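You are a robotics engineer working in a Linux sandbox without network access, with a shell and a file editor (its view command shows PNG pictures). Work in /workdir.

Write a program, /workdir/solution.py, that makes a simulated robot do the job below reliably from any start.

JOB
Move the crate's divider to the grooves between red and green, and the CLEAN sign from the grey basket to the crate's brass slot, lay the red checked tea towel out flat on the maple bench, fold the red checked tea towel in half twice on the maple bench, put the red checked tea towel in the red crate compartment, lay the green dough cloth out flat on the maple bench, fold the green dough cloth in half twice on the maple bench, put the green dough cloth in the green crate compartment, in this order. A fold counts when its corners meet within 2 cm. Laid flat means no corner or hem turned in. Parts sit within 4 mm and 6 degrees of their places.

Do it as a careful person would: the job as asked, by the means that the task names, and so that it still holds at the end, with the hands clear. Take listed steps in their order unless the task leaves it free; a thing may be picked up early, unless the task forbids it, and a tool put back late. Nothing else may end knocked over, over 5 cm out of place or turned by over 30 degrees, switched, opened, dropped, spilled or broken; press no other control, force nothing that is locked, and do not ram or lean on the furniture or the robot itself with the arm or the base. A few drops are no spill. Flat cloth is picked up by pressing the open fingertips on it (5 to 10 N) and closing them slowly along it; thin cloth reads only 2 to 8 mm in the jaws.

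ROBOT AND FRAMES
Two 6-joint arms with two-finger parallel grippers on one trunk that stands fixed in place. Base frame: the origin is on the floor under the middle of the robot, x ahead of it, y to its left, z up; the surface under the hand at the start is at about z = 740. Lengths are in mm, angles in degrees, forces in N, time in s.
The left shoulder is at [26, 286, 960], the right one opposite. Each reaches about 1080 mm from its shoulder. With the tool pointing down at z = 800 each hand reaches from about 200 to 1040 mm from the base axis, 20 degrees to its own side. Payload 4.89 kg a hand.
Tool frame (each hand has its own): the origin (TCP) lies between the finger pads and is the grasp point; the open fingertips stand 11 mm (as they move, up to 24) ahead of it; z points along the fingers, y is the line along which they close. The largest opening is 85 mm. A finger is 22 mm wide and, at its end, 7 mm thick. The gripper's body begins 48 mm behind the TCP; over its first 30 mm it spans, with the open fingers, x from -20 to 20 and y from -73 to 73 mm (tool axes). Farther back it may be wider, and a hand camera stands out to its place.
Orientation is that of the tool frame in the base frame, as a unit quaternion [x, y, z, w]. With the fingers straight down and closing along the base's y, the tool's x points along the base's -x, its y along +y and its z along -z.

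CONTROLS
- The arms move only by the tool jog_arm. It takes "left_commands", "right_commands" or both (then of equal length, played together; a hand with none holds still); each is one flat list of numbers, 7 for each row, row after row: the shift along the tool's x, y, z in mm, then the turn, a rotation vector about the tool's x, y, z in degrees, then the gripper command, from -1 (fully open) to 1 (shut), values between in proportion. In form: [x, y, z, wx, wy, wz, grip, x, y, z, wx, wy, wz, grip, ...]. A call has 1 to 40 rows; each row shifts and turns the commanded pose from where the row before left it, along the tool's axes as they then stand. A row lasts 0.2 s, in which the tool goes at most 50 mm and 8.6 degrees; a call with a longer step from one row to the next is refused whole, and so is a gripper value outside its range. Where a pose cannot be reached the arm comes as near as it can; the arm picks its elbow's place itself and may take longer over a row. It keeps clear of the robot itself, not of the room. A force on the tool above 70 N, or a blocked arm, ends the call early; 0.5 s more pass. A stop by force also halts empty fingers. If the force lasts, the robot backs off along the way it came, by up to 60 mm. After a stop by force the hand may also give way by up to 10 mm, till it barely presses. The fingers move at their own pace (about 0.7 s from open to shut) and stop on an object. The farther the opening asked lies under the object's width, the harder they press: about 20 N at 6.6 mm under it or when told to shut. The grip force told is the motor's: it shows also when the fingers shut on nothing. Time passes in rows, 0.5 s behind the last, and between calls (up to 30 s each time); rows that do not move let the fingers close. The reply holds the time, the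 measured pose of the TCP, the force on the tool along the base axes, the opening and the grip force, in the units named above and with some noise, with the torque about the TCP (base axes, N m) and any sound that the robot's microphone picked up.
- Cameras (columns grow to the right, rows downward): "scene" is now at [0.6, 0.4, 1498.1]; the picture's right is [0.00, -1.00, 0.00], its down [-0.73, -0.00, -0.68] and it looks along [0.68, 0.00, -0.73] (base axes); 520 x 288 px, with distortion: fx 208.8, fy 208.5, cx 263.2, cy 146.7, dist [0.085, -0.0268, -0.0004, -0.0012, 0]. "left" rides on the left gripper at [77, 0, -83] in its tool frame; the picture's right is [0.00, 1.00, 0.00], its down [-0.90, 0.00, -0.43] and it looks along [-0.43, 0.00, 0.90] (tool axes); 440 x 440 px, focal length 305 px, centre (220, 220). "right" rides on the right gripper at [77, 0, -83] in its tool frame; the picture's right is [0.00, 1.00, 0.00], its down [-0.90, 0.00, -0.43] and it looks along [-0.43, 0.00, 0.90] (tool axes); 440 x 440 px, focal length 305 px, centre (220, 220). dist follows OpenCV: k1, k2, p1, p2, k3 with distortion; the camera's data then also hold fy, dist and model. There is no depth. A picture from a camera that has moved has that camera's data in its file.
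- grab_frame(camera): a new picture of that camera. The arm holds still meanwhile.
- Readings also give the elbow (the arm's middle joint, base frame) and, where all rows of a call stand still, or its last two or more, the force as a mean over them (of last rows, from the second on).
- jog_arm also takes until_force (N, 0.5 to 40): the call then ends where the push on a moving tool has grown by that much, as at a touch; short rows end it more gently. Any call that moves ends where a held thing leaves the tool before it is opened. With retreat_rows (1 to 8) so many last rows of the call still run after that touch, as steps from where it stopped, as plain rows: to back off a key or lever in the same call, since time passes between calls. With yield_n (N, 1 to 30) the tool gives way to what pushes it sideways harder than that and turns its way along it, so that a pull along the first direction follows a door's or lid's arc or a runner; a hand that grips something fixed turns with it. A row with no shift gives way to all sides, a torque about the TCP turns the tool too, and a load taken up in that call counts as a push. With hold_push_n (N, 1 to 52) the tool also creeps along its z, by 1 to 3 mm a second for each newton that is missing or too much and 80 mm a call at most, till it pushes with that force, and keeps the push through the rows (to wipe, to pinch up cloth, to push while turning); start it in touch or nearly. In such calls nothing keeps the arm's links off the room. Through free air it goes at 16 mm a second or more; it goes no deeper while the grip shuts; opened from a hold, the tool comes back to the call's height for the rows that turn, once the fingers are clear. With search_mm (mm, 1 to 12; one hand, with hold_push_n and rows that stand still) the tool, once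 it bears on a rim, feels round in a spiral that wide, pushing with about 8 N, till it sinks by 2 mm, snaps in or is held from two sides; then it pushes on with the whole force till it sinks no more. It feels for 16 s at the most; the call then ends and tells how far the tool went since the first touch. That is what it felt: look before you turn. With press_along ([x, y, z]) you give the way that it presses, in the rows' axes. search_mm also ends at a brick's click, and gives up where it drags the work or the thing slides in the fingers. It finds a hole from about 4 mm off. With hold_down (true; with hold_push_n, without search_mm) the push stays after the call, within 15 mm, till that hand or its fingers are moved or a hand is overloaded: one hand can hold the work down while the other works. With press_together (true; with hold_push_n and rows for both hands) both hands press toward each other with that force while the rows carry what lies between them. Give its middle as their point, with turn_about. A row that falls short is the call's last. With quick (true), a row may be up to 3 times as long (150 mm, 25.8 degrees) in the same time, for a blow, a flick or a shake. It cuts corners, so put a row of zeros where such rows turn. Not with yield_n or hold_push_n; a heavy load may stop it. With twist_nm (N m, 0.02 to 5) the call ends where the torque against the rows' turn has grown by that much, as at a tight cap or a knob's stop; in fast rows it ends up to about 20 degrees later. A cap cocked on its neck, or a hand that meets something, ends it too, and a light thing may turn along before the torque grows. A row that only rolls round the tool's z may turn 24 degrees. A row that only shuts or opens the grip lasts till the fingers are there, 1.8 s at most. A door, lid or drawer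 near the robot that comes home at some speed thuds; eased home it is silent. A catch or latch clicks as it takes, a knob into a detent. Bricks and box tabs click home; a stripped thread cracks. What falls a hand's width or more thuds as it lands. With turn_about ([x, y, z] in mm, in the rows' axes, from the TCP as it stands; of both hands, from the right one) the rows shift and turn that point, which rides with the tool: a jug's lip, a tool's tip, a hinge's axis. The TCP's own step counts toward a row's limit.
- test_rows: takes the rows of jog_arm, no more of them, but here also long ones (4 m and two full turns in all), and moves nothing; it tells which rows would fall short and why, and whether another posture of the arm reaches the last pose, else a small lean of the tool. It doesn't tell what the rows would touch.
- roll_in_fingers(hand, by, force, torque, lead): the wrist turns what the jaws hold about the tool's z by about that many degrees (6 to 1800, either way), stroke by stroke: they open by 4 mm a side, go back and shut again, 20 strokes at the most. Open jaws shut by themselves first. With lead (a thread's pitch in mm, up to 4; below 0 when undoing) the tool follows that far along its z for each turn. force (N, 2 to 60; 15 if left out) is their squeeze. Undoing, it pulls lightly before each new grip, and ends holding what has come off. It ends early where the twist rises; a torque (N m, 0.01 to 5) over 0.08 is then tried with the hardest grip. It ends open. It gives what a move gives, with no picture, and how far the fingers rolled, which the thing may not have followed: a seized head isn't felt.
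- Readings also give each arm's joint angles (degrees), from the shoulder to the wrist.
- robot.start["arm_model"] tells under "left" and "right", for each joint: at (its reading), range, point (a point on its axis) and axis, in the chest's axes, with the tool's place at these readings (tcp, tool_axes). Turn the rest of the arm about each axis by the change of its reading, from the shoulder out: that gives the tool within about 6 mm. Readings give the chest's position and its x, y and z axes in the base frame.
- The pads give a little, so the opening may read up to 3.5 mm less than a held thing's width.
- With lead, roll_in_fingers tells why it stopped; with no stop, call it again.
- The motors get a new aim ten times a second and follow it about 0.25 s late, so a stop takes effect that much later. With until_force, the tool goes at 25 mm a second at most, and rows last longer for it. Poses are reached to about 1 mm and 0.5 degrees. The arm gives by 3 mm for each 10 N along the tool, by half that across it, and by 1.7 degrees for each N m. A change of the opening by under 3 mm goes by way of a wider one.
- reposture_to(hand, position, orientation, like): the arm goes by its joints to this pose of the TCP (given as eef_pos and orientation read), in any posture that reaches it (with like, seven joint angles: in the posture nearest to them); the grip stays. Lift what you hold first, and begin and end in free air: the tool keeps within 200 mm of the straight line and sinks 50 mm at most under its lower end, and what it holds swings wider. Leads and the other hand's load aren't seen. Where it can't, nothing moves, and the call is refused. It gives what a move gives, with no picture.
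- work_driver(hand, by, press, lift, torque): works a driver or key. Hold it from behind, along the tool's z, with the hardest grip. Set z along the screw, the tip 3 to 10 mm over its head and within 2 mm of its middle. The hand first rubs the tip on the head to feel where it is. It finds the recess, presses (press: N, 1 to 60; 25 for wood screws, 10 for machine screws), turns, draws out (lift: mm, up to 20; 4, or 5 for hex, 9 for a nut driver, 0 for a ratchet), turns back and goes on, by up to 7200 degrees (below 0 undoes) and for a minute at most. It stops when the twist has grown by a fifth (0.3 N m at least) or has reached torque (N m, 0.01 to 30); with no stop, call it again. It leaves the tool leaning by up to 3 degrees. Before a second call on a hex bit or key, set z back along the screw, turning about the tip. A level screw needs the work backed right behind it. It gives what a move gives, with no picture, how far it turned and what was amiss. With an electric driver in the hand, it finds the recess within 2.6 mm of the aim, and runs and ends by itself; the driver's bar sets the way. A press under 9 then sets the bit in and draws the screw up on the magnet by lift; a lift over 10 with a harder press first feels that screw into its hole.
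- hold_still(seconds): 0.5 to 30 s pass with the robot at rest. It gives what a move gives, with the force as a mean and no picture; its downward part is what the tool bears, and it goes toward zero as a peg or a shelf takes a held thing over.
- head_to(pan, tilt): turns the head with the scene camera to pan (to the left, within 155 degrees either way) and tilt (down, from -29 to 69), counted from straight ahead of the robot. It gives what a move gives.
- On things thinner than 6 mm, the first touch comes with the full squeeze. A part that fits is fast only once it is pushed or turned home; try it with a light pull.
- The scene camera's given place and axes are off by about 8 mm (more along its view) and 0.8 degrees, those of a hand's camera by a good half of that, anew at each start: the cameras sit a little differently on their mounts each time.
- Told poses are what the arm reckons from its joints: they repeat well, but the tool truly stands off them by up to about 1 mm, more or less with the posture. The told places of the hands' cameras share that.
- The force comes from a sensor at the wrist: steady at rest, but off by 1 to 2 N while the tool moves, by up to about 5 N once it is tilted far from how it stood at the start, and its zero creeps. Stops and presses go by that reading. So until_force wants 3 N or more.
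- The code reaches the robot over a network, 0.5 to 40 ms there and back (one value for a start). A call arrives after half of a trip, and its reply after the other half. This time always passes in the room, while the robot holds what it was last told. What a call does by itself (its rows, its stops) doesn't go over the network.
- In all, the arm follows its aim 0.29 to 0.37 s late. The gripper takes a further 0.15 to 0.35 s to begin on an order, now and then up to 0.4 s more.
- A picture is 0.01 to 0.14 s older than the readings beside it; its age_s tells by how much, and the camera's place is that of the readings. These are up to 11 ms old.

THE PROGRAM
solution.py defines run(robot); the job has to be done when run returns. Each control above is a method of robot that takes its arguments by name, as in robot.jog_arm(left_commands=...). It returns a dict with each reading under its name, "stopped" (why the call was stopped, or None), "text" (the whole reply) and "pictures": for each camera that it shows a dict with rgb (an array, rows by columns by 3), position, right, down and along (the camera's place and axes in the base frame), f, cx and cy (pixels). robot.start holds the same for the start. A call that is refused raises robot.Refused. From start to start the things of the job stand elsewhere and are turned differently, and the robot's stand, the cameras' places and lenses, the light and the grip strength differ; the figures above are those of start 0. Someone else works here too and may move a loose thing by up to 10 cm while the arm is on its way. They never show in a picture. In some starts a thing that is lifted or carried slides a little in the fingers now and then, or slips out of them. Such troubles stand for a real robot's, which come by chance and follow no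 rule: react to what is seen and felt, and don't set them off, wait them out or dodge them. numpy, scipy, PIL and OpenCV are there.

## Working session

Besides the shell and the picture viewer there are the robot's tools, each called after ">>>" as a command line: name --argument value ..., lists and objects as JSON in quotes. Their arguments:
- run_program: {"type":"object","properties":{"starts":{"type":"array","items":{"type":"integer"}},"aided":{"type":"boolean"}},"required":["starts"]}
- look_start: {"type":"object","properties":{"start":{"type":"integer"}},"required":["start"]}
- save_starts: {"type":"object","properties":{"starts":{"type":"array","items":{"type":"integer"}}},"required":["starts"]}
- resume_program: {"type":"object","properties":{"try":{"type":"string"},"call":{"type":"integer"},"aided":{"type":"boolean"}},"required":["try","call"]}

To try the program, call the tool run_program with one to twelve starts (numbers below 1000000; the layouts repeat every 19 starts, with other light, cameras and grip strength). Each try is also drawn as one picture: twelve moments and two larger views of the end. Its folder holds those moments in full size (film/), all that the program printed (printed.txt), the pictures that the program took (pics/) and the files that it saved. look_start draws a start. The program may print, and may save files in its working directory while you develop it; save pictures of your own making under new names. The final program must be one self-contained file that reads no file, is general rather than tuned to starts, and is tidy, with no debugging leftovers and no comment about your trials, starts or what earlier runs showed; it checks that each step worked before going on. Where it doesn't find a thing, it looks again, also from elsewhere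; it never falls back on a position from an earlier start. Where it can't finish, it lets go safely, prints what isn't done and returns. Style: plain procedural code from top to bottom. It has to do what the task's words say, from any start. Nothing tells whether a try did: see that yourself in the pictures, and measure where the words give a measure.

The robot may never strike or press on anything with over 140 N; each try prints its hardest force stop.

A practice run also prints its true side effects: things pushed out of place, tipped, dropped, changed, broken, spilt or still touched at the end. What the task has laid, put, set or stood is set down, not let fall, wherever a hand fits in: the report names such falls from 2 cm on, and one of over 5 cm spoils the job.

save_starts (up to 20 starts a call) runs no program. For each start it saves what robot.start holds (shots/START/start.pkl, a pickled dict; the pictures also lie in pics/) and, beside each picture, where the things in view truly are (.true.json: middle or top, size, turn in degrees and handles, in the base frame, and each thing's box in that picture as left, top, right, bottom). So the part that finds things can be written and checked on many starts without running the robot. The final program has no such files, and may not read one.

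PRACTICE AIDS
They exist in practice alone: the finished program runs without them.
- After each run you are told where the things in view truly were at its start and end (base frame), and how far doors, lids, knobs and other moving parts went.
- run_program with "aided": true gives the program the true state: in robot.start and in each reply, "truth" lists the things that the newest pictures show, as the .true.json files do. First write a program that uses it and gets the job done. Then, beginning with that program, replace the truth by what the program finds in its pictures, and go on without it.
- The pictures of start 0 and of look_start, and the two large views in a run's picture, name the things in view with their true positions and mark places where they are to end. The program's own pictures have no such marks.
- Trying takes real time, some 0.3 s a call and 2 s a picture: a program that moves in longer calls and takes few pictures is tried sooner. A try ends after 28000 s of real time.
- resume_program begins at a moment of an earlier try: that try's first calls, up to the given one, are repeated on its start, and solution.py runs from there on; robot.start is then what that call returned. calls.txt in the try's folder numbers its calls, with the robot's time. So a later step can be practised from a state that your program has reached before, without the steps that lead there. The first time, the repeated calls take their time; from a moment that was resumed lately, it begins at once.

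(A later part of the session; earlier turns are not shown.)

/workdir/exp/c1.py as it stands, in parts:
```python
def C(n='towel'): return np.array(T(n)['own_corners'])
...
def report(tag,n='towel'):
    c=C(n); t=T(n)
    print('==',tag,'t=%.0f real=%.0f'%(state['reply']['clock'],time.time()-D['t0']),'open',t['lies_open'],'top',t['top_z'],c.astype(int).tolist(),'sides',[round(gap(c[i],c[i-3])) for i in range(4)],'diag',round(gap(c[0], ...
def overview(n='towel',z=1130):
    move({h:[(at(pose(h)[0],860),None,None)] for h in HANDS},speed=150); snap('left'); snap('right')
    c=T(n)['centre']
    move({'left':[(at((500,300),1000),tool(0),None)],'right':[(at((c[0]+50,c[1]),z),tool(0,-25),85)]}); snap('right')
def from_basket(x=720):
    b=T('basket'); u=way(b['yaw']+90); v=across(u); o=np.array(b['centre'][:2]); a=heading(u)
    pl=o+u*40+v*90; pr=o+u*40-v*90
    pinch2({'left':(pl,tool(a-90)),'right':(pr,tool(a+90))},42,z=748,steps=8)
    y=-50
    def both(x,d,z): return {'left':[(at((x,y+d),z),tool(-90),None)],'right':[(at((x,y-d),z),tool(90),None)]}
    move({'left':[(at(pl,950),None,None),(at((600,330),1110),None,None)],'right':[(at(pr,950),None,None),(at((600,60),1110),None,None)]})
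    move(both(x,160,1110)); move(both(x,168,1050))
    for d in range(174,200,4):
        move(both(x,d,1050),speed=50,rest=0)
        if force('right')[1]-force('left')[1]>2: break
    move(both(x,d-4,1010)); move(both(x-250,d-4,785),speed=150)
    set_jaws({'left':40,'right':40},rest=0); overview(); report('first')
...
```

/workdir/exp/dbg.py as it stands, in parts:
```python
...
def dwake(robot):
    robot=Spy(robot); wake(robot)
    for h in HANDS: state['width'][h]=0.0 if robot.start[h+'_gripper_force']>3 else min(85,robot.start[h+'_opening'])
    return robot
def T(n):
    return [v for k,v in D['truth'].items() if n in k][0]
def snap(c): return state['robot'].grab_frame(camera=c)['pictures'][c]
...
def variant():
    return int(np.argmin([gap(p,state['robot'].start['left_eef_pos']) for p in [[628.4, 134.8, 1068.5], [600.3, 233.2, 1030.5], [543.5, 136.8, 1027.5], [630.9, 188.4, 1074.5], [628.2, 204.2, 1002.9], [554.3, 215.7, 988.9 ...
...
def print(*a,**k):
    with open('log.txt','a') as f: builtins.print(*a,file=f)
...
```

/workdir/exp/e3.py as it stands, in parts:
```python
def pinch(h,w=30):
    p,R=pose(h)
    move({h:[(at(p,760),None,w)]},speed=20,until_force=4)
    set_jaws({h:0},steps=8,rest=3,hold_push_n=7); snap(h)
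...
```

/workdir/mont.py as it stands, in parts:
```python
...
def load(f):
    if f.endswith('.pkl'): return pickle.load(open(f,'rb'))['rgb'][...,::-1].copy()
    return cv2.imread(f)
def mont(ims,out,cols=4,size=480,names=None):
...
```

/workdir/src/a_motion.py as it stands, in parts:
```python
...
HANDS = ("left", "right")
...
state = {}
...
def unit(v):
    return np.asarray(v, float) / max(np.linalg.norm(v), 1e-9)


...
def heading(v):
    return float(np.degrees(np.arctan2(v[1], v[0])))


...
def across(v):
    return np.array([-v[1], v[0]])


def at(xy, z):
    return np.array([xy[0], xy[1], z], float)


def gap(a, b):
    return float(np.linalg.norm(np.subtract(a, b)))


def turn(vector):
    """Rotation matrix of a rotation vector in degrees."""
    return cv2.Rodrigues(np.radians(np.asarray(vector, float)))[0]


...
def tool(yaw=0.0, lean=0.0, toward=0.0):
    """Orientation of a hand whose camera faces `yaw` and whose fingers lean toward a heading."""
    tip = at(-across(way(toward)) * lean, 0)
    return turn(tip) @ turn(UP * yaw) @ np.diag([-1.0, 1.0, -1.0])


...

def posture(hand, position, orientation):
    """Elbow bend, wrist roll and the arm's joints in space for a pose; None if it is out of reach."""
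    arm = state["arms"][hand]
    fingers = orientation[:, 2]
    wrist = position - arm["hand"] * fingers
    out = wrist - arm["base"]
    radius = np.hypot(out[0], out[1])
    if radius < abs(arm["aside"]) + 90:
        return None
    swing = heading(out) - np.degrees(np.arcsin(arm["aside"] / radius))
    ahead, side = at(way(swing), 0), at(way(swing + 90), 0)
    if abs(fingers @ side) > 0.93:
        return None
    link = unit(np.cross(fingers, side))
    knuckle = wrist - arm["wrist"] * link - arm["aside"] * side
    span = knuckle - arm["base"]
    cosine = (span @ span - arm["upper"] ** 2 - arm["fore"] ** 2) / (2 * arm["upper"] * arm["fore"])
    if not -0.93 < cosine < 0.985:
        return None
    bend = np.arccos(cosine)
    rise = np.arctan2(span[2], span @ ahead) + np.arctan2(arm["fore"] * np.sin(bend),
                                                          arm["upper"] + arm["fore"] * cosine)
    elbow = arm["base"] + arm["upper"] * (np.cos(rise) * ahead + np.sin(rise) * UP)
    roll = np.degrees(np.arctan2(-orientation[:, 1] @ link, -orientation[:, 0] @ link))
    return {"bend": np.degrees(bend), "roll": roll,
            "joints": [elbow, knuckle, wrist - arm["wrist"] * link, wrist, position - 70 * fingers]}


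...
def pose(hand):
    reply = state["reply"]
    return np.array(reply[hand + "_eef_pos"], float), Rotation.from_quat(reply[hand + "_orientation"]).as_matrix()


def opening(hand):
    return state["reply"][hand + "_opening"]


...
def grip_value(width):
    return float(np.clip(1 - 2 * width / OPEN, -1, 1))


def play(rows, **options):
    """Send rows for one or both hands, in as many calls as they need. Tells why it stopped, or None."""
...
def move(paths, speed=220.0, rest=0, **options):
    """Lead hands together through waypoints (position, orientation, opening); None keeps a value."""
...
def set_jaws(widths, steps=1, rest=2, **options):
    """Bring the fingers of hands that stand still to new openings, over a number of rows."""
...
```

View /workdir/v/m.png

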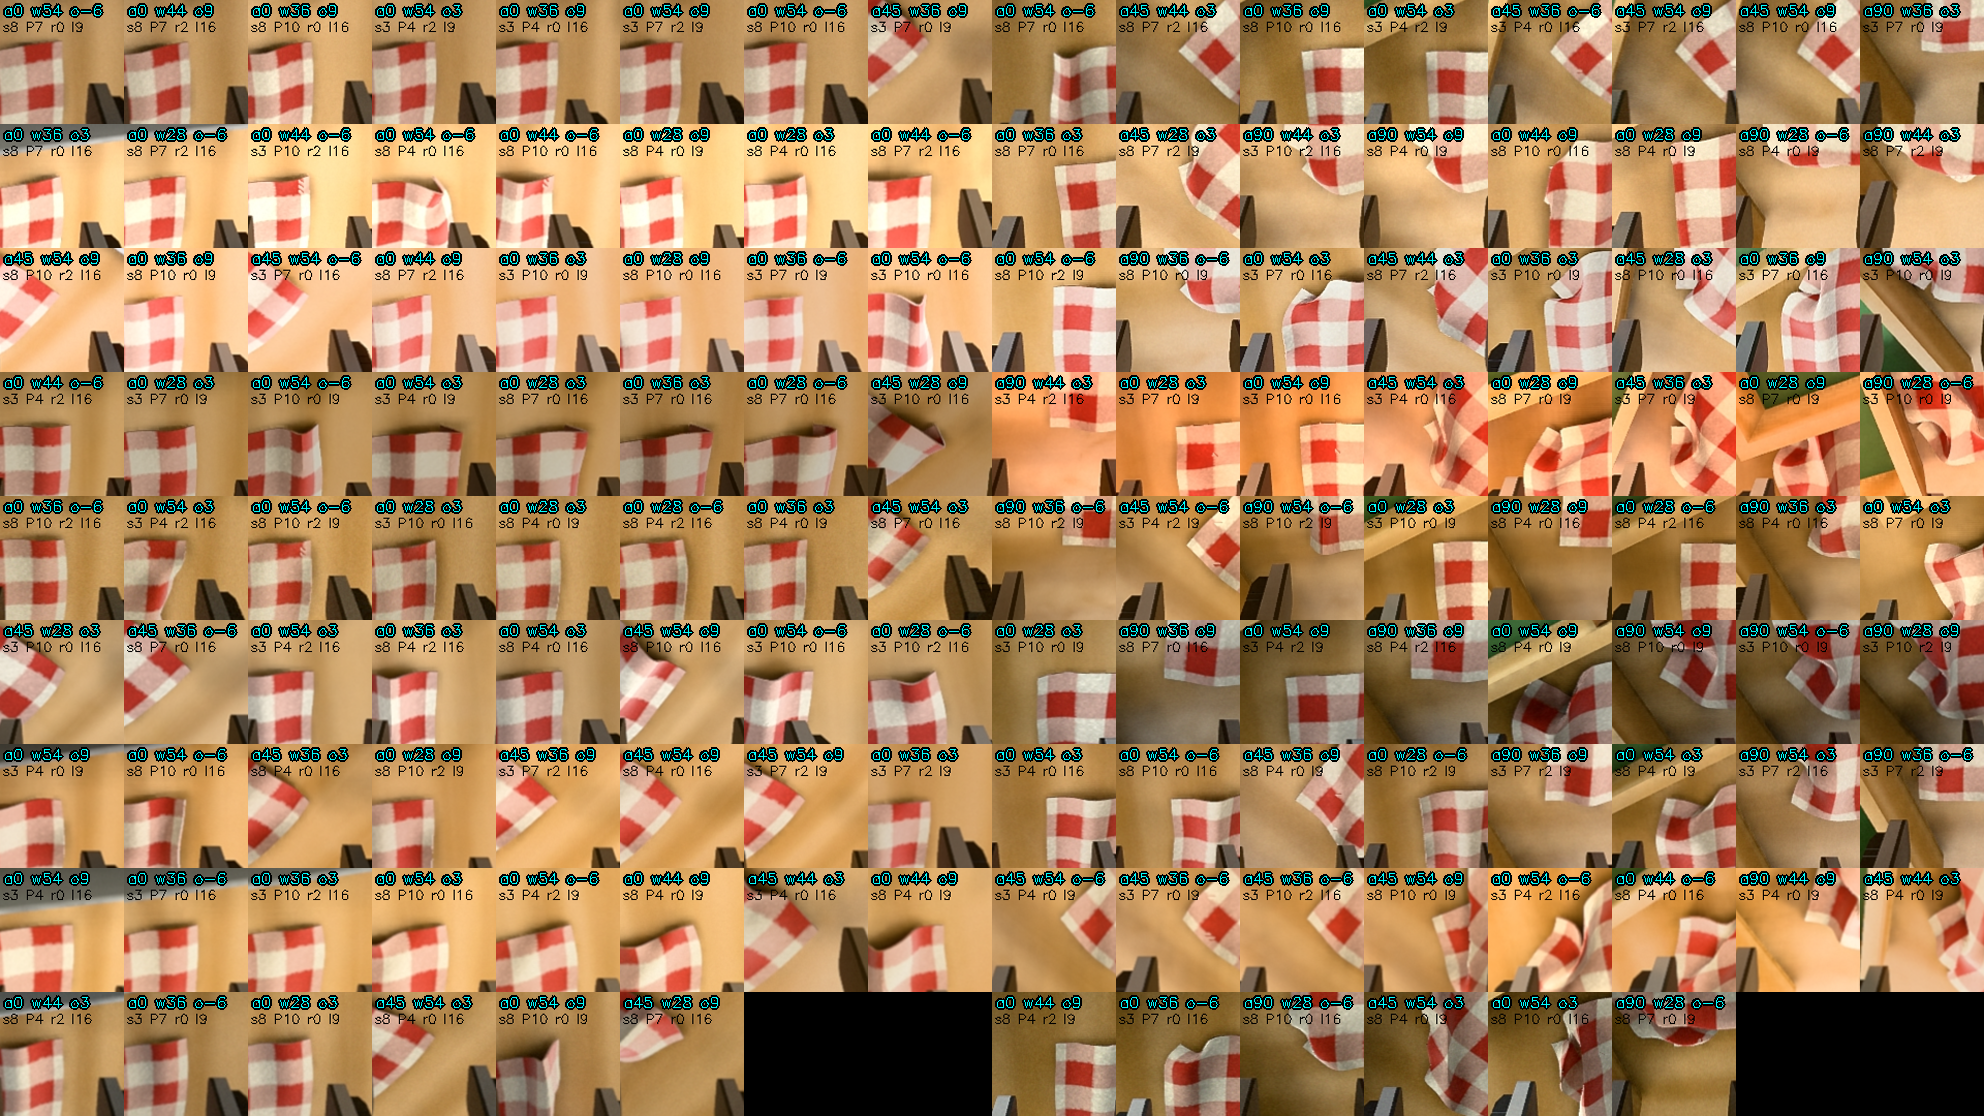

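```bash
cd /workdir
cat > exp/c2.py <<'EOF'
def edge_grips(cl,cr,inw,w=38,off=9,lat=14):
    e=unit(cl-cr); g={}
    for h,c,s in (('left',cl,-e),('right',cr,e)):
        yaw=heading(s) if abs(heading(s))<135 else heading(-s)
        g[h]=(c+s*lat+inw*(off+w/2),tool(yaw))
    return g
def pinch3(g,inw,w,steps=5,push=7,z=740):
    move({h:[(at(pose(h)[0],max(pose(h)[0][2],850)),None,w),(at((pose(h)[0][:2]+p)/2,900),tool(-25 if h=='left' else 25),w),(at(p,850),R,w),(at(p,z+31),R,w)] for h,(p,R) in g.items()})
    rows={}
    for h in g:
        d=g[h][1].T@at(inw*(w-3)/2/steps,0); state['width'][h]=0
        rows[h]=[[0]*6+[grip_value(w)]]*4+[[*d,0,0,0,grip_value(x)] for x in np.linspace(w,0,steps+1)[1:]]+[[0]*6+[1]]*5
    play(rows,hold_push_n=push)
    print('pinched',[(opening(h),state['reply'][h+'_gripper_force'],float(pose(h)[0][2])) for h in g])
def drag(P,z=740,push=2):
    move({h:[(at(pose(h)[0],max(pose(h)[0][2],815)),None,None),(at(p,815),None,0),(at(p,z+29),None,0)] for h,(p,d) in P.items()})
    play({h:[[0]*6+[1]]*4+[[*(pose(h)[1].T@at(d/4,0)),0,0,0,1]]*4 for h,(p,d) in P.items()},hold_push_n=push)
    move({h:[(at(pose(h)[0],830),None,None)] for h in P},speed=150)
def make_flat():
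    from_basket(730)
    c=C()[:,:2]; inw=across(unit(c[0]-c[3])); g=edge_grips(c[0],c[3],inw); pinch3(g,inw,38)
    d=gap(g['left'][0],g['right'][0])/2
    def both(*pts): return {h:[(at((x,-55+s*d),z),tool(-90*s),None) for x,z in pts] for h,s in (('left',1),('right',-1))}
    move(both((560,950),(470,1070)),speed=180)
    move(both((480,1020),(720,790),(750,775),(750,769)),speed=150)
    set_jaws({h:60 for h in HANDS},rest=0); overview(); report('flat')
def fold3(a,b,ta,tb,V,tag,z=740):
    w=V.get('w',38); inw=unit(ta+tb-a-b); g=edge_grips(a,b,inw,w); pinch3(g,inw,w,z=z,push=V.get('push',7)); report(tag+' pinched')
    t=edge_grips(ta,tb,-inw,w*2-2); P={}
    tl=V['tilt']; zend=z+24+V['h']
    for h in g:
        p,q=pose(h)[0][:2],t[h][0]; L=gap(p,q); P[h]=[]
        for s,zz,k in ((.1,.15,0),(.28,.33,0),(.5,.42,.3),(.72,.33,.7),(.9,.15,1),(1,0,1)):
            R=turn(at(across(inw)*tl*k,0))@g[h][1]
            P[h].append((at(p+(q-p)*s,z+V['h']+L*zz)-R[:,2]*24,R,None))
    move({h:P[h][:5] for h in P},speed=130); snap('left'); snap('right'); snap('scene')
    move({h:P[h][5:] for h in P},speed=80); report(tag+' held'); snap('left'); snap('right')
    if V['fwd']: move({h:[(pose(h)[0]+turn(at(across(inw)*tl,0))@at(inw*V['fwd'],0),None,V['open'])] for h in g},speed=70,rest=1)
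    else: set_jaws({h:V['open'] for h in g},rest=1)
    snap('left'); snap('right'); report(tag+' open')
    if V['sweep']: move({h:[(pose(h)[0]+at(inw*V['sweep'],0),None,None)] for h in g},speed=70)
    overview(z=1050); report(tag)
EOF
sed -i 's/pr=o+u\*40-v\*90/pr=o+u*36-v*92/' exp/c1.py
cat > exp/e7.py <<'EOF'
VS=[dict(tilt=0,h=8,open=45,fwd=0,sweep=0),dict(tilt=0,h=8,open=60,fwd=30,sweep=0),dict(tilt=0,h=7,open=30,fwd=15,sweep=45),dict(tilt=0,h=25,open=60,fwd=0,sweep=0),
    dict(tilt=35,h=12,open=30,fwd=-15,sweep=45),dict(tilt=0,h=8,open=60,fwd=30,sweep=0,w=30)]
def run(robot):
    robot=dwake(robot); V=VS[variant()%6]; print(V)
    make_flat()
    if T('towel')['lies_open']<.9: return
    c=C()[:,:2]; fold3(c[1],c[0],c[2],c[3],V,'fold1')
    c=C()[:,:2]; far=c[3]; nr=c[2]; inw=unit(nr-far); e=-across(inw)*200
    fold3(far+e,far,nr+e,nr,V,'fold2',z=742)
    c=C()[:,:2]; m=np.array(T('towel')['centre'][:2]); p=c[3]+unit(m-c[3])*20
    move({'right':[(at(p,850),tool(0),0)]})
    drag({'right':(p,unit(c[3]-m)*14)},z=746); overview(z=1000); report('dragged')
EOF
cat src/a_motion.py exp/dbg.py exp/c1.py exp/c2.py exp/e7.py > solution.py
```

```text
(no output)
```

>>> run_program --starts '[0,19,38,57,76,95,114,133,152,171,190,209]' --aided true

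```text
start 0: the program ran to its end; ended at 111 s after 70 calls; force stops 0; side effects: none; picture: runs/009_start0/film.png
truly, at the start (base frame, mm): linen crate middle [734.0, -473.0, 765.0], turned 109.0 degrees; crate divider middle [576.0, -529.0, 779.0], turned 109.0 degrees; clean sign middle [436.0, 289.0, 781.0], turned -86.0 degrees; red checked tea towel middle [717.0, 308.0, 759.0], its own corners [[808.0, 422.0, 746.0], [613.0, 412.0, 768.0], [653.0, 195.0, 747.0], [811.0, 207.0, 749.0]], 32% lying open; maple bench top [810.0, -10.0, 740.0], turned 90.0 degrees; red crate compartment top [641.0, -506.0, 746.0], turned 109.0 degrees; green dough cloth middle [545.0, 298.0, 758.0], its own corners [[617.0, 385.0, 767.0], [445.0, 386.0, 753.0], [459.0, 193.0, 745.0], [645.0, 208.0, 745.0]], 45% lying open; green crate compartment top [827.0, -440.0, 746.0], turned 109.0 degrees; grey wash basket middle [629.0, 302.0, 767.0], turned -86.0 degrees
truly, at the end (base frame, mm): linen crate middle [734.0, -473.0, 765.0], turned 109.0 degrees; crate divider middle [576.0, -529.0, 779.0], turned 109.0 degrees; clean sign middle [436.0, 289.0, 781.0], turned -86.0 degrees; red checked tea towel middle [559.0, -171.0, 749.0], its own corners [[586.0, -231.0, 757.0], [503.0, -211.0, 745.0], [509.0, -275.0, 743.0], [606.0, -277.0, 752.0]], 22% lying open; maple bench top [810.0, -10.0, 740.0], turned 90.0 degrees; red crate compartment top [641.0, -506.0, 746.0], turned 109.0 degrees; green dough cloth middle [547.0, 297.0, 758.0], its own corners [[640.0, 389.0, 745.0], [445.0, 386.0, 753.0], [460.0, 193.0, 745.0], [656.0, 210.0, 745.0]], 49% lying open; green crate compartment top [827.0, -440.0, 746.0], turned 109.0 degrees; grey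 wash basket middle [629.0, 302.0, 767.0], turned -86.0 degrees

start 19: the program ran to its end; ended at 106 s after 69 calls; force stops 0; side effects: none; picture: runs/009_start19/film.png
truly, at the start (base frame, mm): linen crate middle [734.0, -473.0, 765.0], turned 109.0 degrees; crate divider middle [576.0, -529.0, 779.0], turned 109.0 degrees; clean sign middle [436.0, 289.0, 781.0], turned -86.0 degrees; red checked tea towel middle [717.0, 308.0, 759.0], its own corners [[808.0, 422.0, 746.0], [613.0, 412.0, 768.0], [653.0, 195.0, 747.0], [811.0, 207.0, 749.0]], 32% lying open; maple bench top [810.0, -10.0, 740.0], turned 90.0 degrees; red crate compartment top [641.0, -506.0, 746.0], turned 109.0 degrees; green dough cloth middle [545.0, 298.0, 758.0], its own corners [[617.0, 385.0, 767.0], [445.0, 386.0, 753.0], [459.0, 193.0, 745.0], [645.0, 208.0, 745.0]], 45% lying open; green crate compartment top [827.0, -440.0, 746.0], turned 109.0 degrees; grey wash basket middle [629.0, 302.0, 767.0], turned -86.0 degrees
truly, at the end (base frame, mm): linen crate middle [734.0, -473.0, 765.0], turned 109.0 degrees; crate divider middle [576.0, -529.0, 779.0], turned 109.0 degrees; clean sign middle [436.0, 289.0, 781.0], turned -86.0 degrees; red checked tea towel middle [592.0, -159.0, 749.0], its own corners [[640.0, -120.0, 747.0], [498.0, -205.0, 745.0], [489.0, -271.0, 747.0], [732.0, -175.0, 741.0]], 35% lying open; maple bench top [810.0, -10.0, 740.0], turned 90.0 degrees; red crate compartment top [641.0, -506.0, 746.0], turned 109.0 degrees; green dough cloth middle [548.0, 296.0, 757.0], its own corners [[641.0, 389.0, 745.0], [445.0, 386.0, 753.0], [459.0, 192.0, 745.0], [660.0, 210.0, 745.0]], 50% lying open; green crate compartment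 top [827.0, -440.0, 746.0], turned 109.0 degrees; grey wash basket middle [629.0, 302.0, 767.0], turned -86.0 degrees

start 38: the program ran to its end; ended at 112 s after 71 calls; force stops 0; side effects: none; picture: runs/009_start38/film.png
truly, at the start (base frame, mm): linen crate middle [734.0, -473.0, 765.0], turned 109.0 degrees; crate divider middle [576.0, -529.0, 779.0], turned 109.0 degrees; clean sign middle [436.0, 289.0, 781.0], turned -86.0 degrees; red checked tea towel middle [717.0, 308.0, 759.0], its own corners [[808.0, 422.0, 746.0], [613.0, 412.0, 768.0], [653.0, 195.0, 747.0], [811.0, 207.0, 749.0]], 32% lying open; maple bench top [810.0, -10.0, 740.0], turned 90.0 degrees; red crate compartment top [641.0, -506.0, 746.0], turned 109.0 degrees; green dough cloth middle [545.0, 298.0, 758.0], its own corners [[617.0, 385.0, 767.0], [445.0, 386.0, 753.0], [459.0, 193.0, 745.0], [645.0, 208.0, 745.0]], 45% lying open; grey wash basket middle [629.0, 302.0, 767.0], turned -86.0 degrees
truly, at the end (base frame, mm): linen crate middle [734.0, -473.0, 765.0], turned 109.0 degrees; crate divider middle [576.0, -529.0, 779.0], turned 109.0 degrees; clean sign middle [437.0, 291.0, 781.0], turned -86.0 degrees; red checked tea towel middle [565.0, -162.0, 746.0], its own corners [[567.0, -190.0, 767.0], [494.0, -213.0, 746.0], [495.0, -271.0, 746.0], [552.0, -263.0, 745.0]], 26% lying open; maple bench top [810.0, -10.0, 740.0], turned 90.0 degrees; red crate compartment top [641.0, -506.0, 746.0], turned 109.0 degrees; green dough cloth middle [547.0, 299.0, 758.0], its own corners [[639.0, 390.0, 745.0], [446.0, 388.0, 753.0], [459.0, 194.0, 745.0], [656.0, 211.0, 745.0]], 48% lying open; green crate compartment top [827.0, -440.0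, 746.0], turned 109.0 degrees; grey wash basket middle [629.0, 303.0, 767.0], turned -86.0 degrees

start 57: the program ran to its end; ended at 106 s after 69 calls; force stops 0; side effects: none; picture: runs/009_start57/film.png
truly, at the start (base frame, mm): linen crate middle [734.0, -473.0, 765.0], turned 109.0 degrees; crate divider middle [576.0, -529.0, 779.0], turned 109.0 degrees; clean sign middle [436.0, 289.0, 781.0], turned -86.0 degrees; red checked tea towel middle [717.0, 308.0, 759.0], its own corners [[808.0, 422.0, 746.0], [613.0, 412.0, 768.0], [653.0, 195.0, 747.0], [811.0, 207.0, 749.0]], 32% lying open; maple bench top [810.0, -10.0, 740.0], turned 90.0 degrees; red crate compartment top [641.0, -506.0, 746.0], turned 109.0 degrees; green dough cloth middle [545.0, 298.0, 758.0], its own corners [[617.0, 385.0, 767.0], [445.0, 386.0, 753.0], [459.0, 193.0, 745.0], [645.0, 208.0, 745.0]], 45% lying open; green crate compartment top [827.0, -440.0, 746.0], turned 109.0 degrees; grey wash basket middle [629.0, 302.0, 767.0], turned -86.0 degrees
truly, at the end (base frame, mm): linen crate middle [734.0, -473.0, 765.0], turned 109.0 degrees; crate divider middle [576.0, -529.0, 779.0], turned 109.0 degrees; clean sign middle [436.0, 291.0, 781.0], turned -86.0 degrees; red checked tea towel middle [557.0, -170.0, 750.0], its own corners [[577.0, -242.0, 762.0], [497.0, -215.0, 746.0], [500.0, -267.0, 744.0], [618.0, -276.0, 744.0]], 22% lying open; maple bench top [810.0, -10.0, 740.0], turned 90.0 degrees; red crate compartment top [641.0, -506.0, 746.0], turned 109.0 degrees; green dough cloth middle [548.0, 298.0, 758.0], its own corners [[643.0, 390.0, 745.0], [445.0, 387.0, 753.0], [459.0, 194.0, 745.0], [656.0, 209.0, 745.0]],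 49% lying open; green crate compartment top [827.0, -440.0, 746.0], turned 109.0 degrees; grey wash basket middle [629.0, 303.0, 767.0], turned -86.0 degrees

start 76: the program ran to its end; ended at 112 s after 72 calls; force stops 0; side effects: none; picture: runs/009_start76/film.png
truly, at the start (base frame, mm): linen crate middle [734.0, -473.0, 765.0], turned 109.0 degrees; crate divider middle [576.0, -529.0, 779.0], turned 109.0 degrees; clean sign middle [436.0, 289.0, 781.0], turned -86.0 degrees; red checked tea towel middle [717.0, 308.0, 759.0], its own corners [[808.0, 422.0, 746.0], [613.0, 412.0, 768.0], [653.0, 195.0, 747.0], [811.0, 207.0, 749.0]], 32% lying open; maple bench top [810.0, -10.0, 740.0], turned 90.0 degrees; red crate compartment top [641.0, -506.0, 746.0], turned 109.0 degrees; green dough cloth middle [545.0, 298.0, 758.0], its own corners [[617.0, 385.0, 767.0], [445.0, 386.0, 753.0], [459.0, 193.0, 745.0], [645.0, 208.0, 745.0]], 45% lying open; green crate compartment top [827.0, -440.0, 746.0], turned 109.0 degrees; grey wash basket middle [629.0, 302.0, 767.0], turned -86.0 degrees
truly, at the end (base frame, mm): linen crate middle [734.0, -473.0, 765.0], turned 109.0 degrees; crate divider middle [576.0, -529.0, 779.0], turned 109.0 degrees; clean sign middle [436.0, 289.0, 781.0], turned -86.0 degrees; red checked tea towel middle [586.0, -134.0, 749.0], its own corners [[675.0, -87.0, 765.0], [490.0, -203.0, 746.0], [503.0, -276.0, 741.0], [733.0, -140.0, 749.0]], 39% lying open; maple bench top [810.0, -10.0, 740.0], turned 90.0 degrees; red crate compartment top [641.0, -506.0, 746.0], turned 109.0 degrees; green dough cloth middle [548.0, 297.0, 758.0], its own corners [[643.0, 387.0, 745.0], [445.0, 386.0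, 753.0], [460.0, 193.0, 745.0], [656.0, 209.0, 745.0]], 49% lying open; green crate compartment top [827.0, -440.0, 746.0], turned 109.0 degrees; grey wash basket middle [629.0, 302.0, 767.0], turned -86.0 degrees

start 95: the program ran to its end; ended at 106 s after 69 calls; force stops 0; side effects: none; picture: runs/009_start95/film.png
truly, at the start (base frame, mm): linen crate middle [734.0, -473.0, 765.0], turned 109.0 degrees; crate divider middle [576.0, -529.0, 779.0], turned 109.0 degrees; clean sign middle [436.0, 290.0, 781.0], turned -86.0 degrees; red checked tea towel middle [717.0, 308.0, 759.0], its own corners [[808.0, 423.0, 746.0], [613.0, 412.0, 768.0], [653.0, 195.0, 747.0], [811.0, 207.0, 749.0]], 32% lying open; maple bench top [810.0, -10.0, 740.0], turned 90.0 degrees; red crate compartment top [641.0, -506.0, 746.0], turned 109.0 degrees; green dough cloth middle [545.0, 298.0, 758.0], its own corners [[617.0, 385.0, 767.0], [445.0, 386.0, 753.0], [459.0, 193.0, 745.0], [645.0, 208.0, 745.0]], 45% lying open; green crate compartment top [828.0, -440.0, 746.0], turned 109.0 degrees; grey wash basket middle [629.0, 302.0, 767.0], turned -86.0 degrees
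truly, at the end (base frame, mm): linen crate middle [734.0, -473.0, 765.0], turned 109.0 degrees; crate divider middle [576.0, -529.0, 779.0], turned 109.0 degrees; clean sign middle [436.0, 290.0, 781.0], turned -86.0 degrees; red checked tea towel middle [596.0, -155.0, 749.0], its own corners [[594.0, -248.0, 758.0], [543.0, -238.0, 761.0], [535.0, -254.0, 741.0], [592.0, -246.0, 744.0]], 32% lying open; maple bench top [810.0, -10.0, 740.0], turned 90.0 degrees; red crate compartment top [641.0, -506.0, 746.0], turned 109.0 degrees; green dough cloth middle [547.0, 298.0, 758.0], its own corners [[634.0, 391.0, 745.0], [445.0, 386.0, 753.0], [459.0, 193.0, 745.0], [657.0, 211.0, 745.0]], 49% lying open; green crate compartment top [828.0, -440.0, 746.0], turned 109.0 degrees; grey wash basket middle [629.0, 302.0, 767.0], turned -86.0 degrees

start 114: the program ran to its end; ended at 112 s after 69 calls; force stops 0; side effects: none; picture: runs/009_start114/film.png
truly, at the start (base frame, mm): linen crate middle [734.0, -473.0, 765.0], turned 109.0 degrees; crate divider middle [576.0, -529.0, 779.0], turned 109.0 degrees; clean sign middle [436.0, 290.0, 781.0], turned -86.0 degrees; red checked tea towel middle [717.0, 308.0, 759.0], its own corners [[808.0, 423.0, 746.0], [613.0, 412.0, 768.0], [653.0, 195.0, 747.0], [811.0, 207.0, 749.0]], 32% lying open; maple bench top [810.0, -10.0, 740.0], turned 90.0 degrees; red crate compartment top [641.0, -506.0, 746.0], turned 109.0 degrees; green dough cloth middle [545.0, 298.0, 758.0], its own corners [[617.0, 385.0, 767.0], [445.0, 386.0, 753.0], [459.0, 193.0, 745.0], [645.0, 208.0, 745.0]], 45% lying open; green crate compartment top [828.0, -440.0, 746.0], turned 109.0 degrees; grey wash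 basket middle [629.0, 302.0, 767.0], turned -86.0 degrees
truly, at the end (base frame, mm): linen crate middle [734.0, -473.0, 765.0], turned 109.0 degrees; crate divider middle [576.0, -529.0, 779.0], turned 109.0 degrees; clean sign middle [436.0, 290.0, 781.0], turned -86.0 degrees; red checked tea towel middle [581.0, -166.0, 748.0], its own corners [[617.0, -174.0, 764.0], [512.0, -222.0, 747.0], [506.0, -281.0, 745.0], [587.0, -270.0, 746.0]], 28% lying open; maple bench top [810.0, -10.0, 740.0], turned 90.0 degrees; red crate compartment top [641.0, -506.0, 746.0], turned 109.0 degrees; green dough cloth middle [548.0, 298.0, 758.0], its own corners [[641.0, 392.0, 745.0], [445.0, 386.0, 753.0], [459.0, 193.0, 745.0], [655.0, 210.0, 745.0]], 49% lying open; green crate compartment top [828.0, -440.0, 746.0], turned 109.0 degrees; grey wash basket middle [629.0, 302.0, 767.0], turned -86.0 degrees

start 133: the program ran to its end; ended at 105 s after 70 calls; force stops 0; side effects: none; picture: runs/009_start133/film.png
truly, at the start (base frame, mm): linen crate middle [734.0, -473.0, 765.0], turned 109.0 degrees; crate divider middle [576.0, -529.0, 779.0], turned 109.0 degrees; clean sign middle [436.0, 289.0, 781.0], turned -86.0 degrees; red checked tea towel middle [717.0, 308.0, 759.0], its own corners [[808.0, 422.0, 746.0], [613.0, 412.0, 768.0], [653.0, 195.0, 747.0], [811.0, 207.0, 749.0]], 32% lying open; maple bench top [810.0, -10.0, 740.0], turned 90.0 degrees; red crate compartment top [641.0, -506.0, 746.0], turned 109.0 degrees; green dough cloth middle [545.0, 298.0, 758.0], its own corners [[617.0, 385.0, 767.0], [445.0, 386.0, 753.0], [459.0, 193.0, 745.0], [645.0, 208.0, 745.0]], 45% lying open; green crate compartment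 top [827.0, -440.0, 746.0], turned 109.0 degrees; grey wash basket middle [629.0, 302.0, 767.0], turned -86.0 degrees
truly, at the end (base frame, mm): linen crate middle [734.0, -473.0, 765.0], turned 109.0 degrees; crate divider middle [576.0, -529.0, 779.0], turned 109.0 degrees; clean sign middle [436.0, 289.0, 781.0], turned -86.0 degrees; red checked tea towel middle [556.0, -163.0, 750.0], its own corners [[581.0, -268.0, 771.0], [476.0, -209.0, 750.0], [481.0, -266.0, 745.0], [665.0, -243.0, 741.0]], 28% lying open; maple bench top [810.0, -10.0, 740.0], turned 90.0 degrees; red crate compartment top [641.0, -506.0, 746.0], turned 109.0 degrees; green dough cloth middle [547.0, 297.0, 758.0], its own corners [[640.0, 389.0, 745.0], [445.0, 386.0, 753.0], [460.0, 193.0, 745.0], [656.0, 211.0, 745.0]], 49% lying open; green crate compartment top [827.0, -440.0, 746.0], turned 109.0 degrees; grey wash basket middle [629.0, 302.0, 767.0], turned -86.0 degrees

start 152: the program ran to its end; ended at 106 s after 71 calls; force stops 0; side effects: none; picture: runs/009_start152/film.png
truly, at the start (base frame, mm): linen crate middle [734.0, -473.0, 765.0], turned 109.0 degrees; crate divider middle [576.0, -529.0, 779.0], turned 109.0 degrees; clean sign middle [436.0, 289.0, 781.0], turned -86.0 degrees; red checked tea towel middle [717.0, 308.0, 759.0], its own corners [[808.0, 422.0, 746.0], [613.0, 412.0, 768.0], [653.0, 195.0, 747.0], [811.0, 207.0, 749.0]], 32% lying open; maple bench top [810.0, -10.0, 740.0], turned 90.0 degrees; red crate compartment top [641.0, -506.0, 746.0], turned 109.0 degrees; green dough cloth middle [545.0, 298.0, 758.0], its own corners [[617.0, 385.0, 767.0], [445.0, 386.0, 753.0], [459.0, 193.0, 745.0], [645.0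, 208.0, 745.0]], 45% lying open; green crate compartment top [827.0, -440.0, 746.0], turned 109.0 degrees; grey wash basket middle [629.0, 302.0, 767.0], turned -86.0 degrees
truly, at the end (base frame, mm): linen crate middle [734.0, -473.0, 765.0], turned 109.0 degrees; crate divider middle [576.0, -529.0, 779.0], turned 109.0 degrees; clean sign middle [436.0, 289.0, 781.0], turned -86.0 degrees; red checked tea towel middle [548.0, -169.0, 746.0], its own corners [[478.0, -233.0, 741.0], [492.0, -226.0, 745.0], [506.0, -284.0, 746.0], [560.0, -272.0, 752.0]], 27% lying open; maple bench top [810.0, -10.0, 740.0], turned 90.0 degrees; red crate compartment top [641.0, -506.0, 746.0], turned 109.0 degrees; green dough cloth middle [547.0, 297.0, 758.0], its own corners [[636.0, 391.0, 745.0], [445.0, 386.0, 753.0], [459.0, 193.0, 745.0], [656.0, 207.0, 745.0]], 49% lying open; green crate compartment top [827.0, -440.0, 746.0], turned 109.0 degrees; grey wash basket middle [629.0, 302.0, 767.0], turned -86.0 degrees

start 171: the program ran to its end; ended at 105 s after 69 calls; force stops 0; side effects: none; picture: runs/009_start171/film.png
truly, at the start (base frame, mm): linen crate middle [734.0, -473.0, 765.0], turned 109.0 degrees; crate divider middle [576.0, -529.0, 779.0], turned 109.0 degrees; clean sign middle [436.0, 290.0, 781.0], turned -86.0 degrees; red checked tea towel middle [717.0, 308.0, 759.0], its own corners [[808.0, 423.0, 746.0], [613.0, 412.0, 768.0], [653.0, 195.0, 747.0], [811.0, 207.0, 749.0]], 32% lying open; maple bench top [810.0, -10.0, 740.0], turned 90.0 degrees; red crate compartment top [641.0, -506.0, 746.0], turned 109.0 degrees; green dough cloth middle [545.0, 298.0, 758.0], its own corners [[617.0, 385.0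, 767.0], [445.0, 386.0, 753.0], [459.0, 193.0, 745.0], [645.0, 208.0, 745.0]], 45% lying open; green crate compartment top [828.0, -440.0, 746.0], turned 109.0 degrees; grey wash basket middle [629.0, 302.0, 767.0], turned -86.0 degrees
truly, at the end (base frame, mm): linen crate middle [734.0, -473.0, 765.0], turned 109.0 degrees; crate divider middle [576.0, -529.0, 779.0], turned 109.0 degrees; clean sign middle [436.0, 291.0, 781.0], turned -86.0 degrees; red checked tea towel middle [565.0, -164.0, 747.0], its own corners [[573.0, -182.0, 757.0], [498.0, -216.0, 746.0], [499.0, -264.0, 745.0], [549.0, -269.0, 745.0]], 25% lying open; maple bench top [810.0, -10.0, 740.0], turned 90.0 degrees; red crate compartment top [641.0, -506.0, 746.0], turned 109.0 degrees; green dough cloth middle [548.0, 299.0, 758.0], its own corners [[639.0, 391.0, 745.0], [445.0, 388.0, 753.0], [459.0, 194.0, 745.0], [656.0, 211.0, 745.0]], 49% lying open; green crate compartment top [828.0, -440.0, 746.0], turned 109.0 degrees; grey wash basket middle [629.0, 303.0, 767.0], turned -86.0 degrees

start 190: the program ran to its end; ended at 109 s after 71 calls; force stops 0; side effects: none; picture: runs/009_start190/film.png
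truly, at the start (base frame, mm): linen crate middle [734.0, -473.0, 765.0], turned 109.0 degrees; crate divider middle [576.0, -529.0, 779.0], turned 109.0 degrees; clean sign middle [436.0, 290.0, 781.0], turned -86.0 degrees; red checked tea towel middle [717.0, 308.0, 759.0], its own corners [[808.0, 423.0, 746.0], [613.0, 412.0, 768.0], [653.0, 195.0, 747.0], [811.0, 207.0, 749.0]], 32% lying open; maple bench top [810.0, -10.0, 740.0], turned 90.0 degrees; red crate compartment top [641.0, -506.0, 746.0], turned 109.0 degrees; green dough cloth middle [545.0, 298.0, 758.0], its own corners [[617.0, 385.0, 767.0], [445.0, 386.0, 753.0], [459.0, 193.0, 745.0], [645.0, 208.0, 745.0]], 45% lying open; green crate compartment top [828.0, -440.0, 746.0], turned 109.0 degrees; grey wash basket middle [629.0, 302.0, 767.0], turned -86.0 degrees
truly, at the end (base frame, mm): linen crate middle [734.0, -473.0, 765.0], turned 109.0 degrees; crate divider middle [576.0, -529.0, 779.0], turned 109.0 degrees; clean sign middle [436.0, 290.0, 781.0], turned -86.0 degrees; red checked tea towel middle [532.0, -160.0, 746.0], its own corners [[650.0, -105.0, 767.0], [466.0, -276.0, 746.0], [510.0, -331.0, 748.0], [689.0, -123.0, 741.0]], 48% lying open; maple bench top [810.0, -10.0, 740.0], turned 90.0 degrees; red crate compartment top [641.0, -506.0, 746.0], turned 109.0 degrees; green dough cloth middle [548.0, 297.0, 758.0], its own corners [[638.0, 391.0, 745.0], [445.0, 386.0, 753.0], [459.0, 193.0, 745.0], [657.0, 207.0, 745.0]], 50% lying open; green crate compartment top [828.0, -440.0, 746.0], turned 109.0 degrees; grey wash basket middle [629.0, 302.0, 767.0], turned -86.0 degrees

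start 209: the program ran to its end; ended at 60 s after 30 calls; force stops 0; side effects: none; picture: runs/009_start209/film.png
truly, at the start (base frame, mm): linen crate middle [734.0, -473.0, 765.0], turned 109.0 degrees; crate divider middle [576.0, -529.0, 779.0], turned 109.0 degrees; clean sign middle [436.0, 289.0, 781.0], turned -86.0 degrees; red checked tea towel middle [717.0, 308.0, 759.0], its own corners [[808.0, 422.0, 746.0], [613.0, 412.0, 768.0], [653.0, 195.0, 747.0], [811.0, 207.0, 749.0]], 32% lying open; maple bench top [810.0, -10.0, 740.0], turned 90.0 degrees; red crate compartment top [641.0, -506.0, 746.0], turned 109.0 degrees; green dough cloth middle [545.0, 298.0, 758.0], its own corners [[617.0, 385.0, 767.0], [445.0, 386.0, 753.0], [459.0, 193.0, 745.0], [645.0, 208.0, 745.0]], 45% lying open; green crate compartment top [827.0, -440.0, 746.0], turned 109.0 degrees; grey wash basket middle [629.0, 302.0, 767.0], turned -86.0 degrees
truly, at the end (base frame, mm): linen crate middle [734.0, -473.0, 765.0], turned 109.0 degrees; crate divider middle [576.0, -529.0, 779.0], turned 109.0 degrees; clean sign middle [436.0, 289.0, 781.0], turned -86.0 degrees; red checked tea towel middle [700.0, -136.0, 753.0], its own corners [[661.0, -26.0, 743.0], [676.0, -117.0, 741.0], [516.0, -194.0, 741.0], [762.0, -143.0, 747.0]], 27% lying open; maple bench top [810.0, -10.0, 740.0], turned 90.0 degrees; green dough cloth middle [549.0, 291.0, 758.0], its own corners [[673.0, 307.0, 745.0], [445.0, 386.0, 754.0], [460.0, 193.0, 745.0], [656.0, 196.0, 745.0]], 51% lying open; grey wash basket middle [629.0, 302.0, 767.0], turned -86.0 degrees
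```

```bash
cd /workdir; python3 - <<'EOF'
import re,glob,numpy as np,sys,pickle
sys.path.insert(0,'.'); from mont import *
ims=[];names=[]
for i in (0,6,1,7,2,8,3,9,4,10,5,11):
    d=f'runs/009_start{19*i}'; L=open(d+'/log.txt').read().split('\n'); out=[]
    for l in L:
        m=re.match(r'== (flat|fold1|fold2|dragged) t=.*open (\S+) top (\S+) (\[\[.*\]\])',l)
        if m:
            c=np.array(eval(m[4]))[:,:2]
            out.append(m[1]+' '+m[2]+' '+str({'flat':'','fold1':[(c[0]-c[3]).tolist(),(c[1]-c[2]).tolist()],'fold2':(c-c[2])[[1,0,3]].tolist(),'dragged':(c-prev).tolist() if out else 0}[m[1]]).replace(' ','')); prev=c
        if 'stopped' in l: out.append('STOP')
    print(i%6,19*i,*out)
    fs=[f for f in sorted(glob.glob(d+'/p*right.pkl')) if (lambda p:'overview' in p['who'] and p['position'][2]>1000)(pickle.load(open(f,'rb')))][1:4]
    for k in range(3): ims.append(load(fs[k])[60:380,60:380] if k<len(fs) else ims[0]*0); names.append(f'{i%6} {19*i}')
mont(ims,'v/m.png',9,215,names)
EOF
```

```text
0 0 flat 0.92  fold1 0.48 [[14,31],[-6,63]] fold2 0.22 [[-6,64],[76,47],[95,4]] dragged 0.22 [[4,-8],[3,-5],[3,-5],[5,-11]]
0 114 flat 0.97  fold1 0.5 [[3,64],[-9,68]] fold2 0.28 [[6,59],[111,107],[84,12]] dragged 0.28 [[0,0],[0,0],[0,0],[-3,-1]]
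1 19 flat 0.97  fold1 0.5 [[14,87],[10,62]] fold2 0.34 [[9,65],[144,150],[232,96]] dragged 0.35 [[7,0],[0,0],[0,-1],[11,-1]]
1 133 flat 0.91  fold1 0.47 [[11,14],[-4,58]] fold2 0.27 [[-5,58],[100,1],[177,25]] dragged 0.28 [[0,-2],[0,0],[0,1],[7,-1]]
2 38 flat 0.98  fold1 0.52 [[4,58],[-1,60]] fold2 0.26 [[-1,58],[72,81],[57,8]] dragged 0.26 [[0,0],[0,0],[0,0],[0,0]]
2 152 flat 0.98  fold1 0.51 [[-2,57],[-5,59]] fold2 0.27 [[-14,58],[-28,51],[52,15]] dragged 0.27 [[0,-1],[0,-1],[0,-1],[2,-4]]
3 57 flat 0.92  fold1 0.46 [[12,26],[-3,51]] fold2 0.21 [[-4,52],[74,30],[111,-5]] dragged 0.22 [[2,-6],[0,-1],[-1,-1],[6,-5]]
3 171 flat 1.0  fold1 0.5 [[1,54],[-2,52]] fold2 0.25 [[-1,49],[75,84],[52,-3]] dragged 0.25 [[-1,-2],[0,-1],[0,0],[-2,-2]]
4 76 flat 0.93  fold1 0.49 [[12,49],[-3,70]] fold2 0.35 [[-13,72],[157,187],[196,125]] dragged 0.39 [[15,1],[0,0],[0,-1],[34,10]]
4 190 flat 0.96  fold1 0.52 [[-8,28],[1,77]] STOP fold2 0.48 [[-44,55],[140,226],[178,208]] dragged 0.48 [[0,0],[0,0],[0,0],[1,0]]
5 95 flat 0.95  fold1 0.46 [[8,22],[20,31]] fold2 0.32 [[8,16],[61,11],[58,6]] dragged 0.32 [[-2,-5],[0,0],[0,0],[-1,2]]
5 209 STOP flat 0.27 
```

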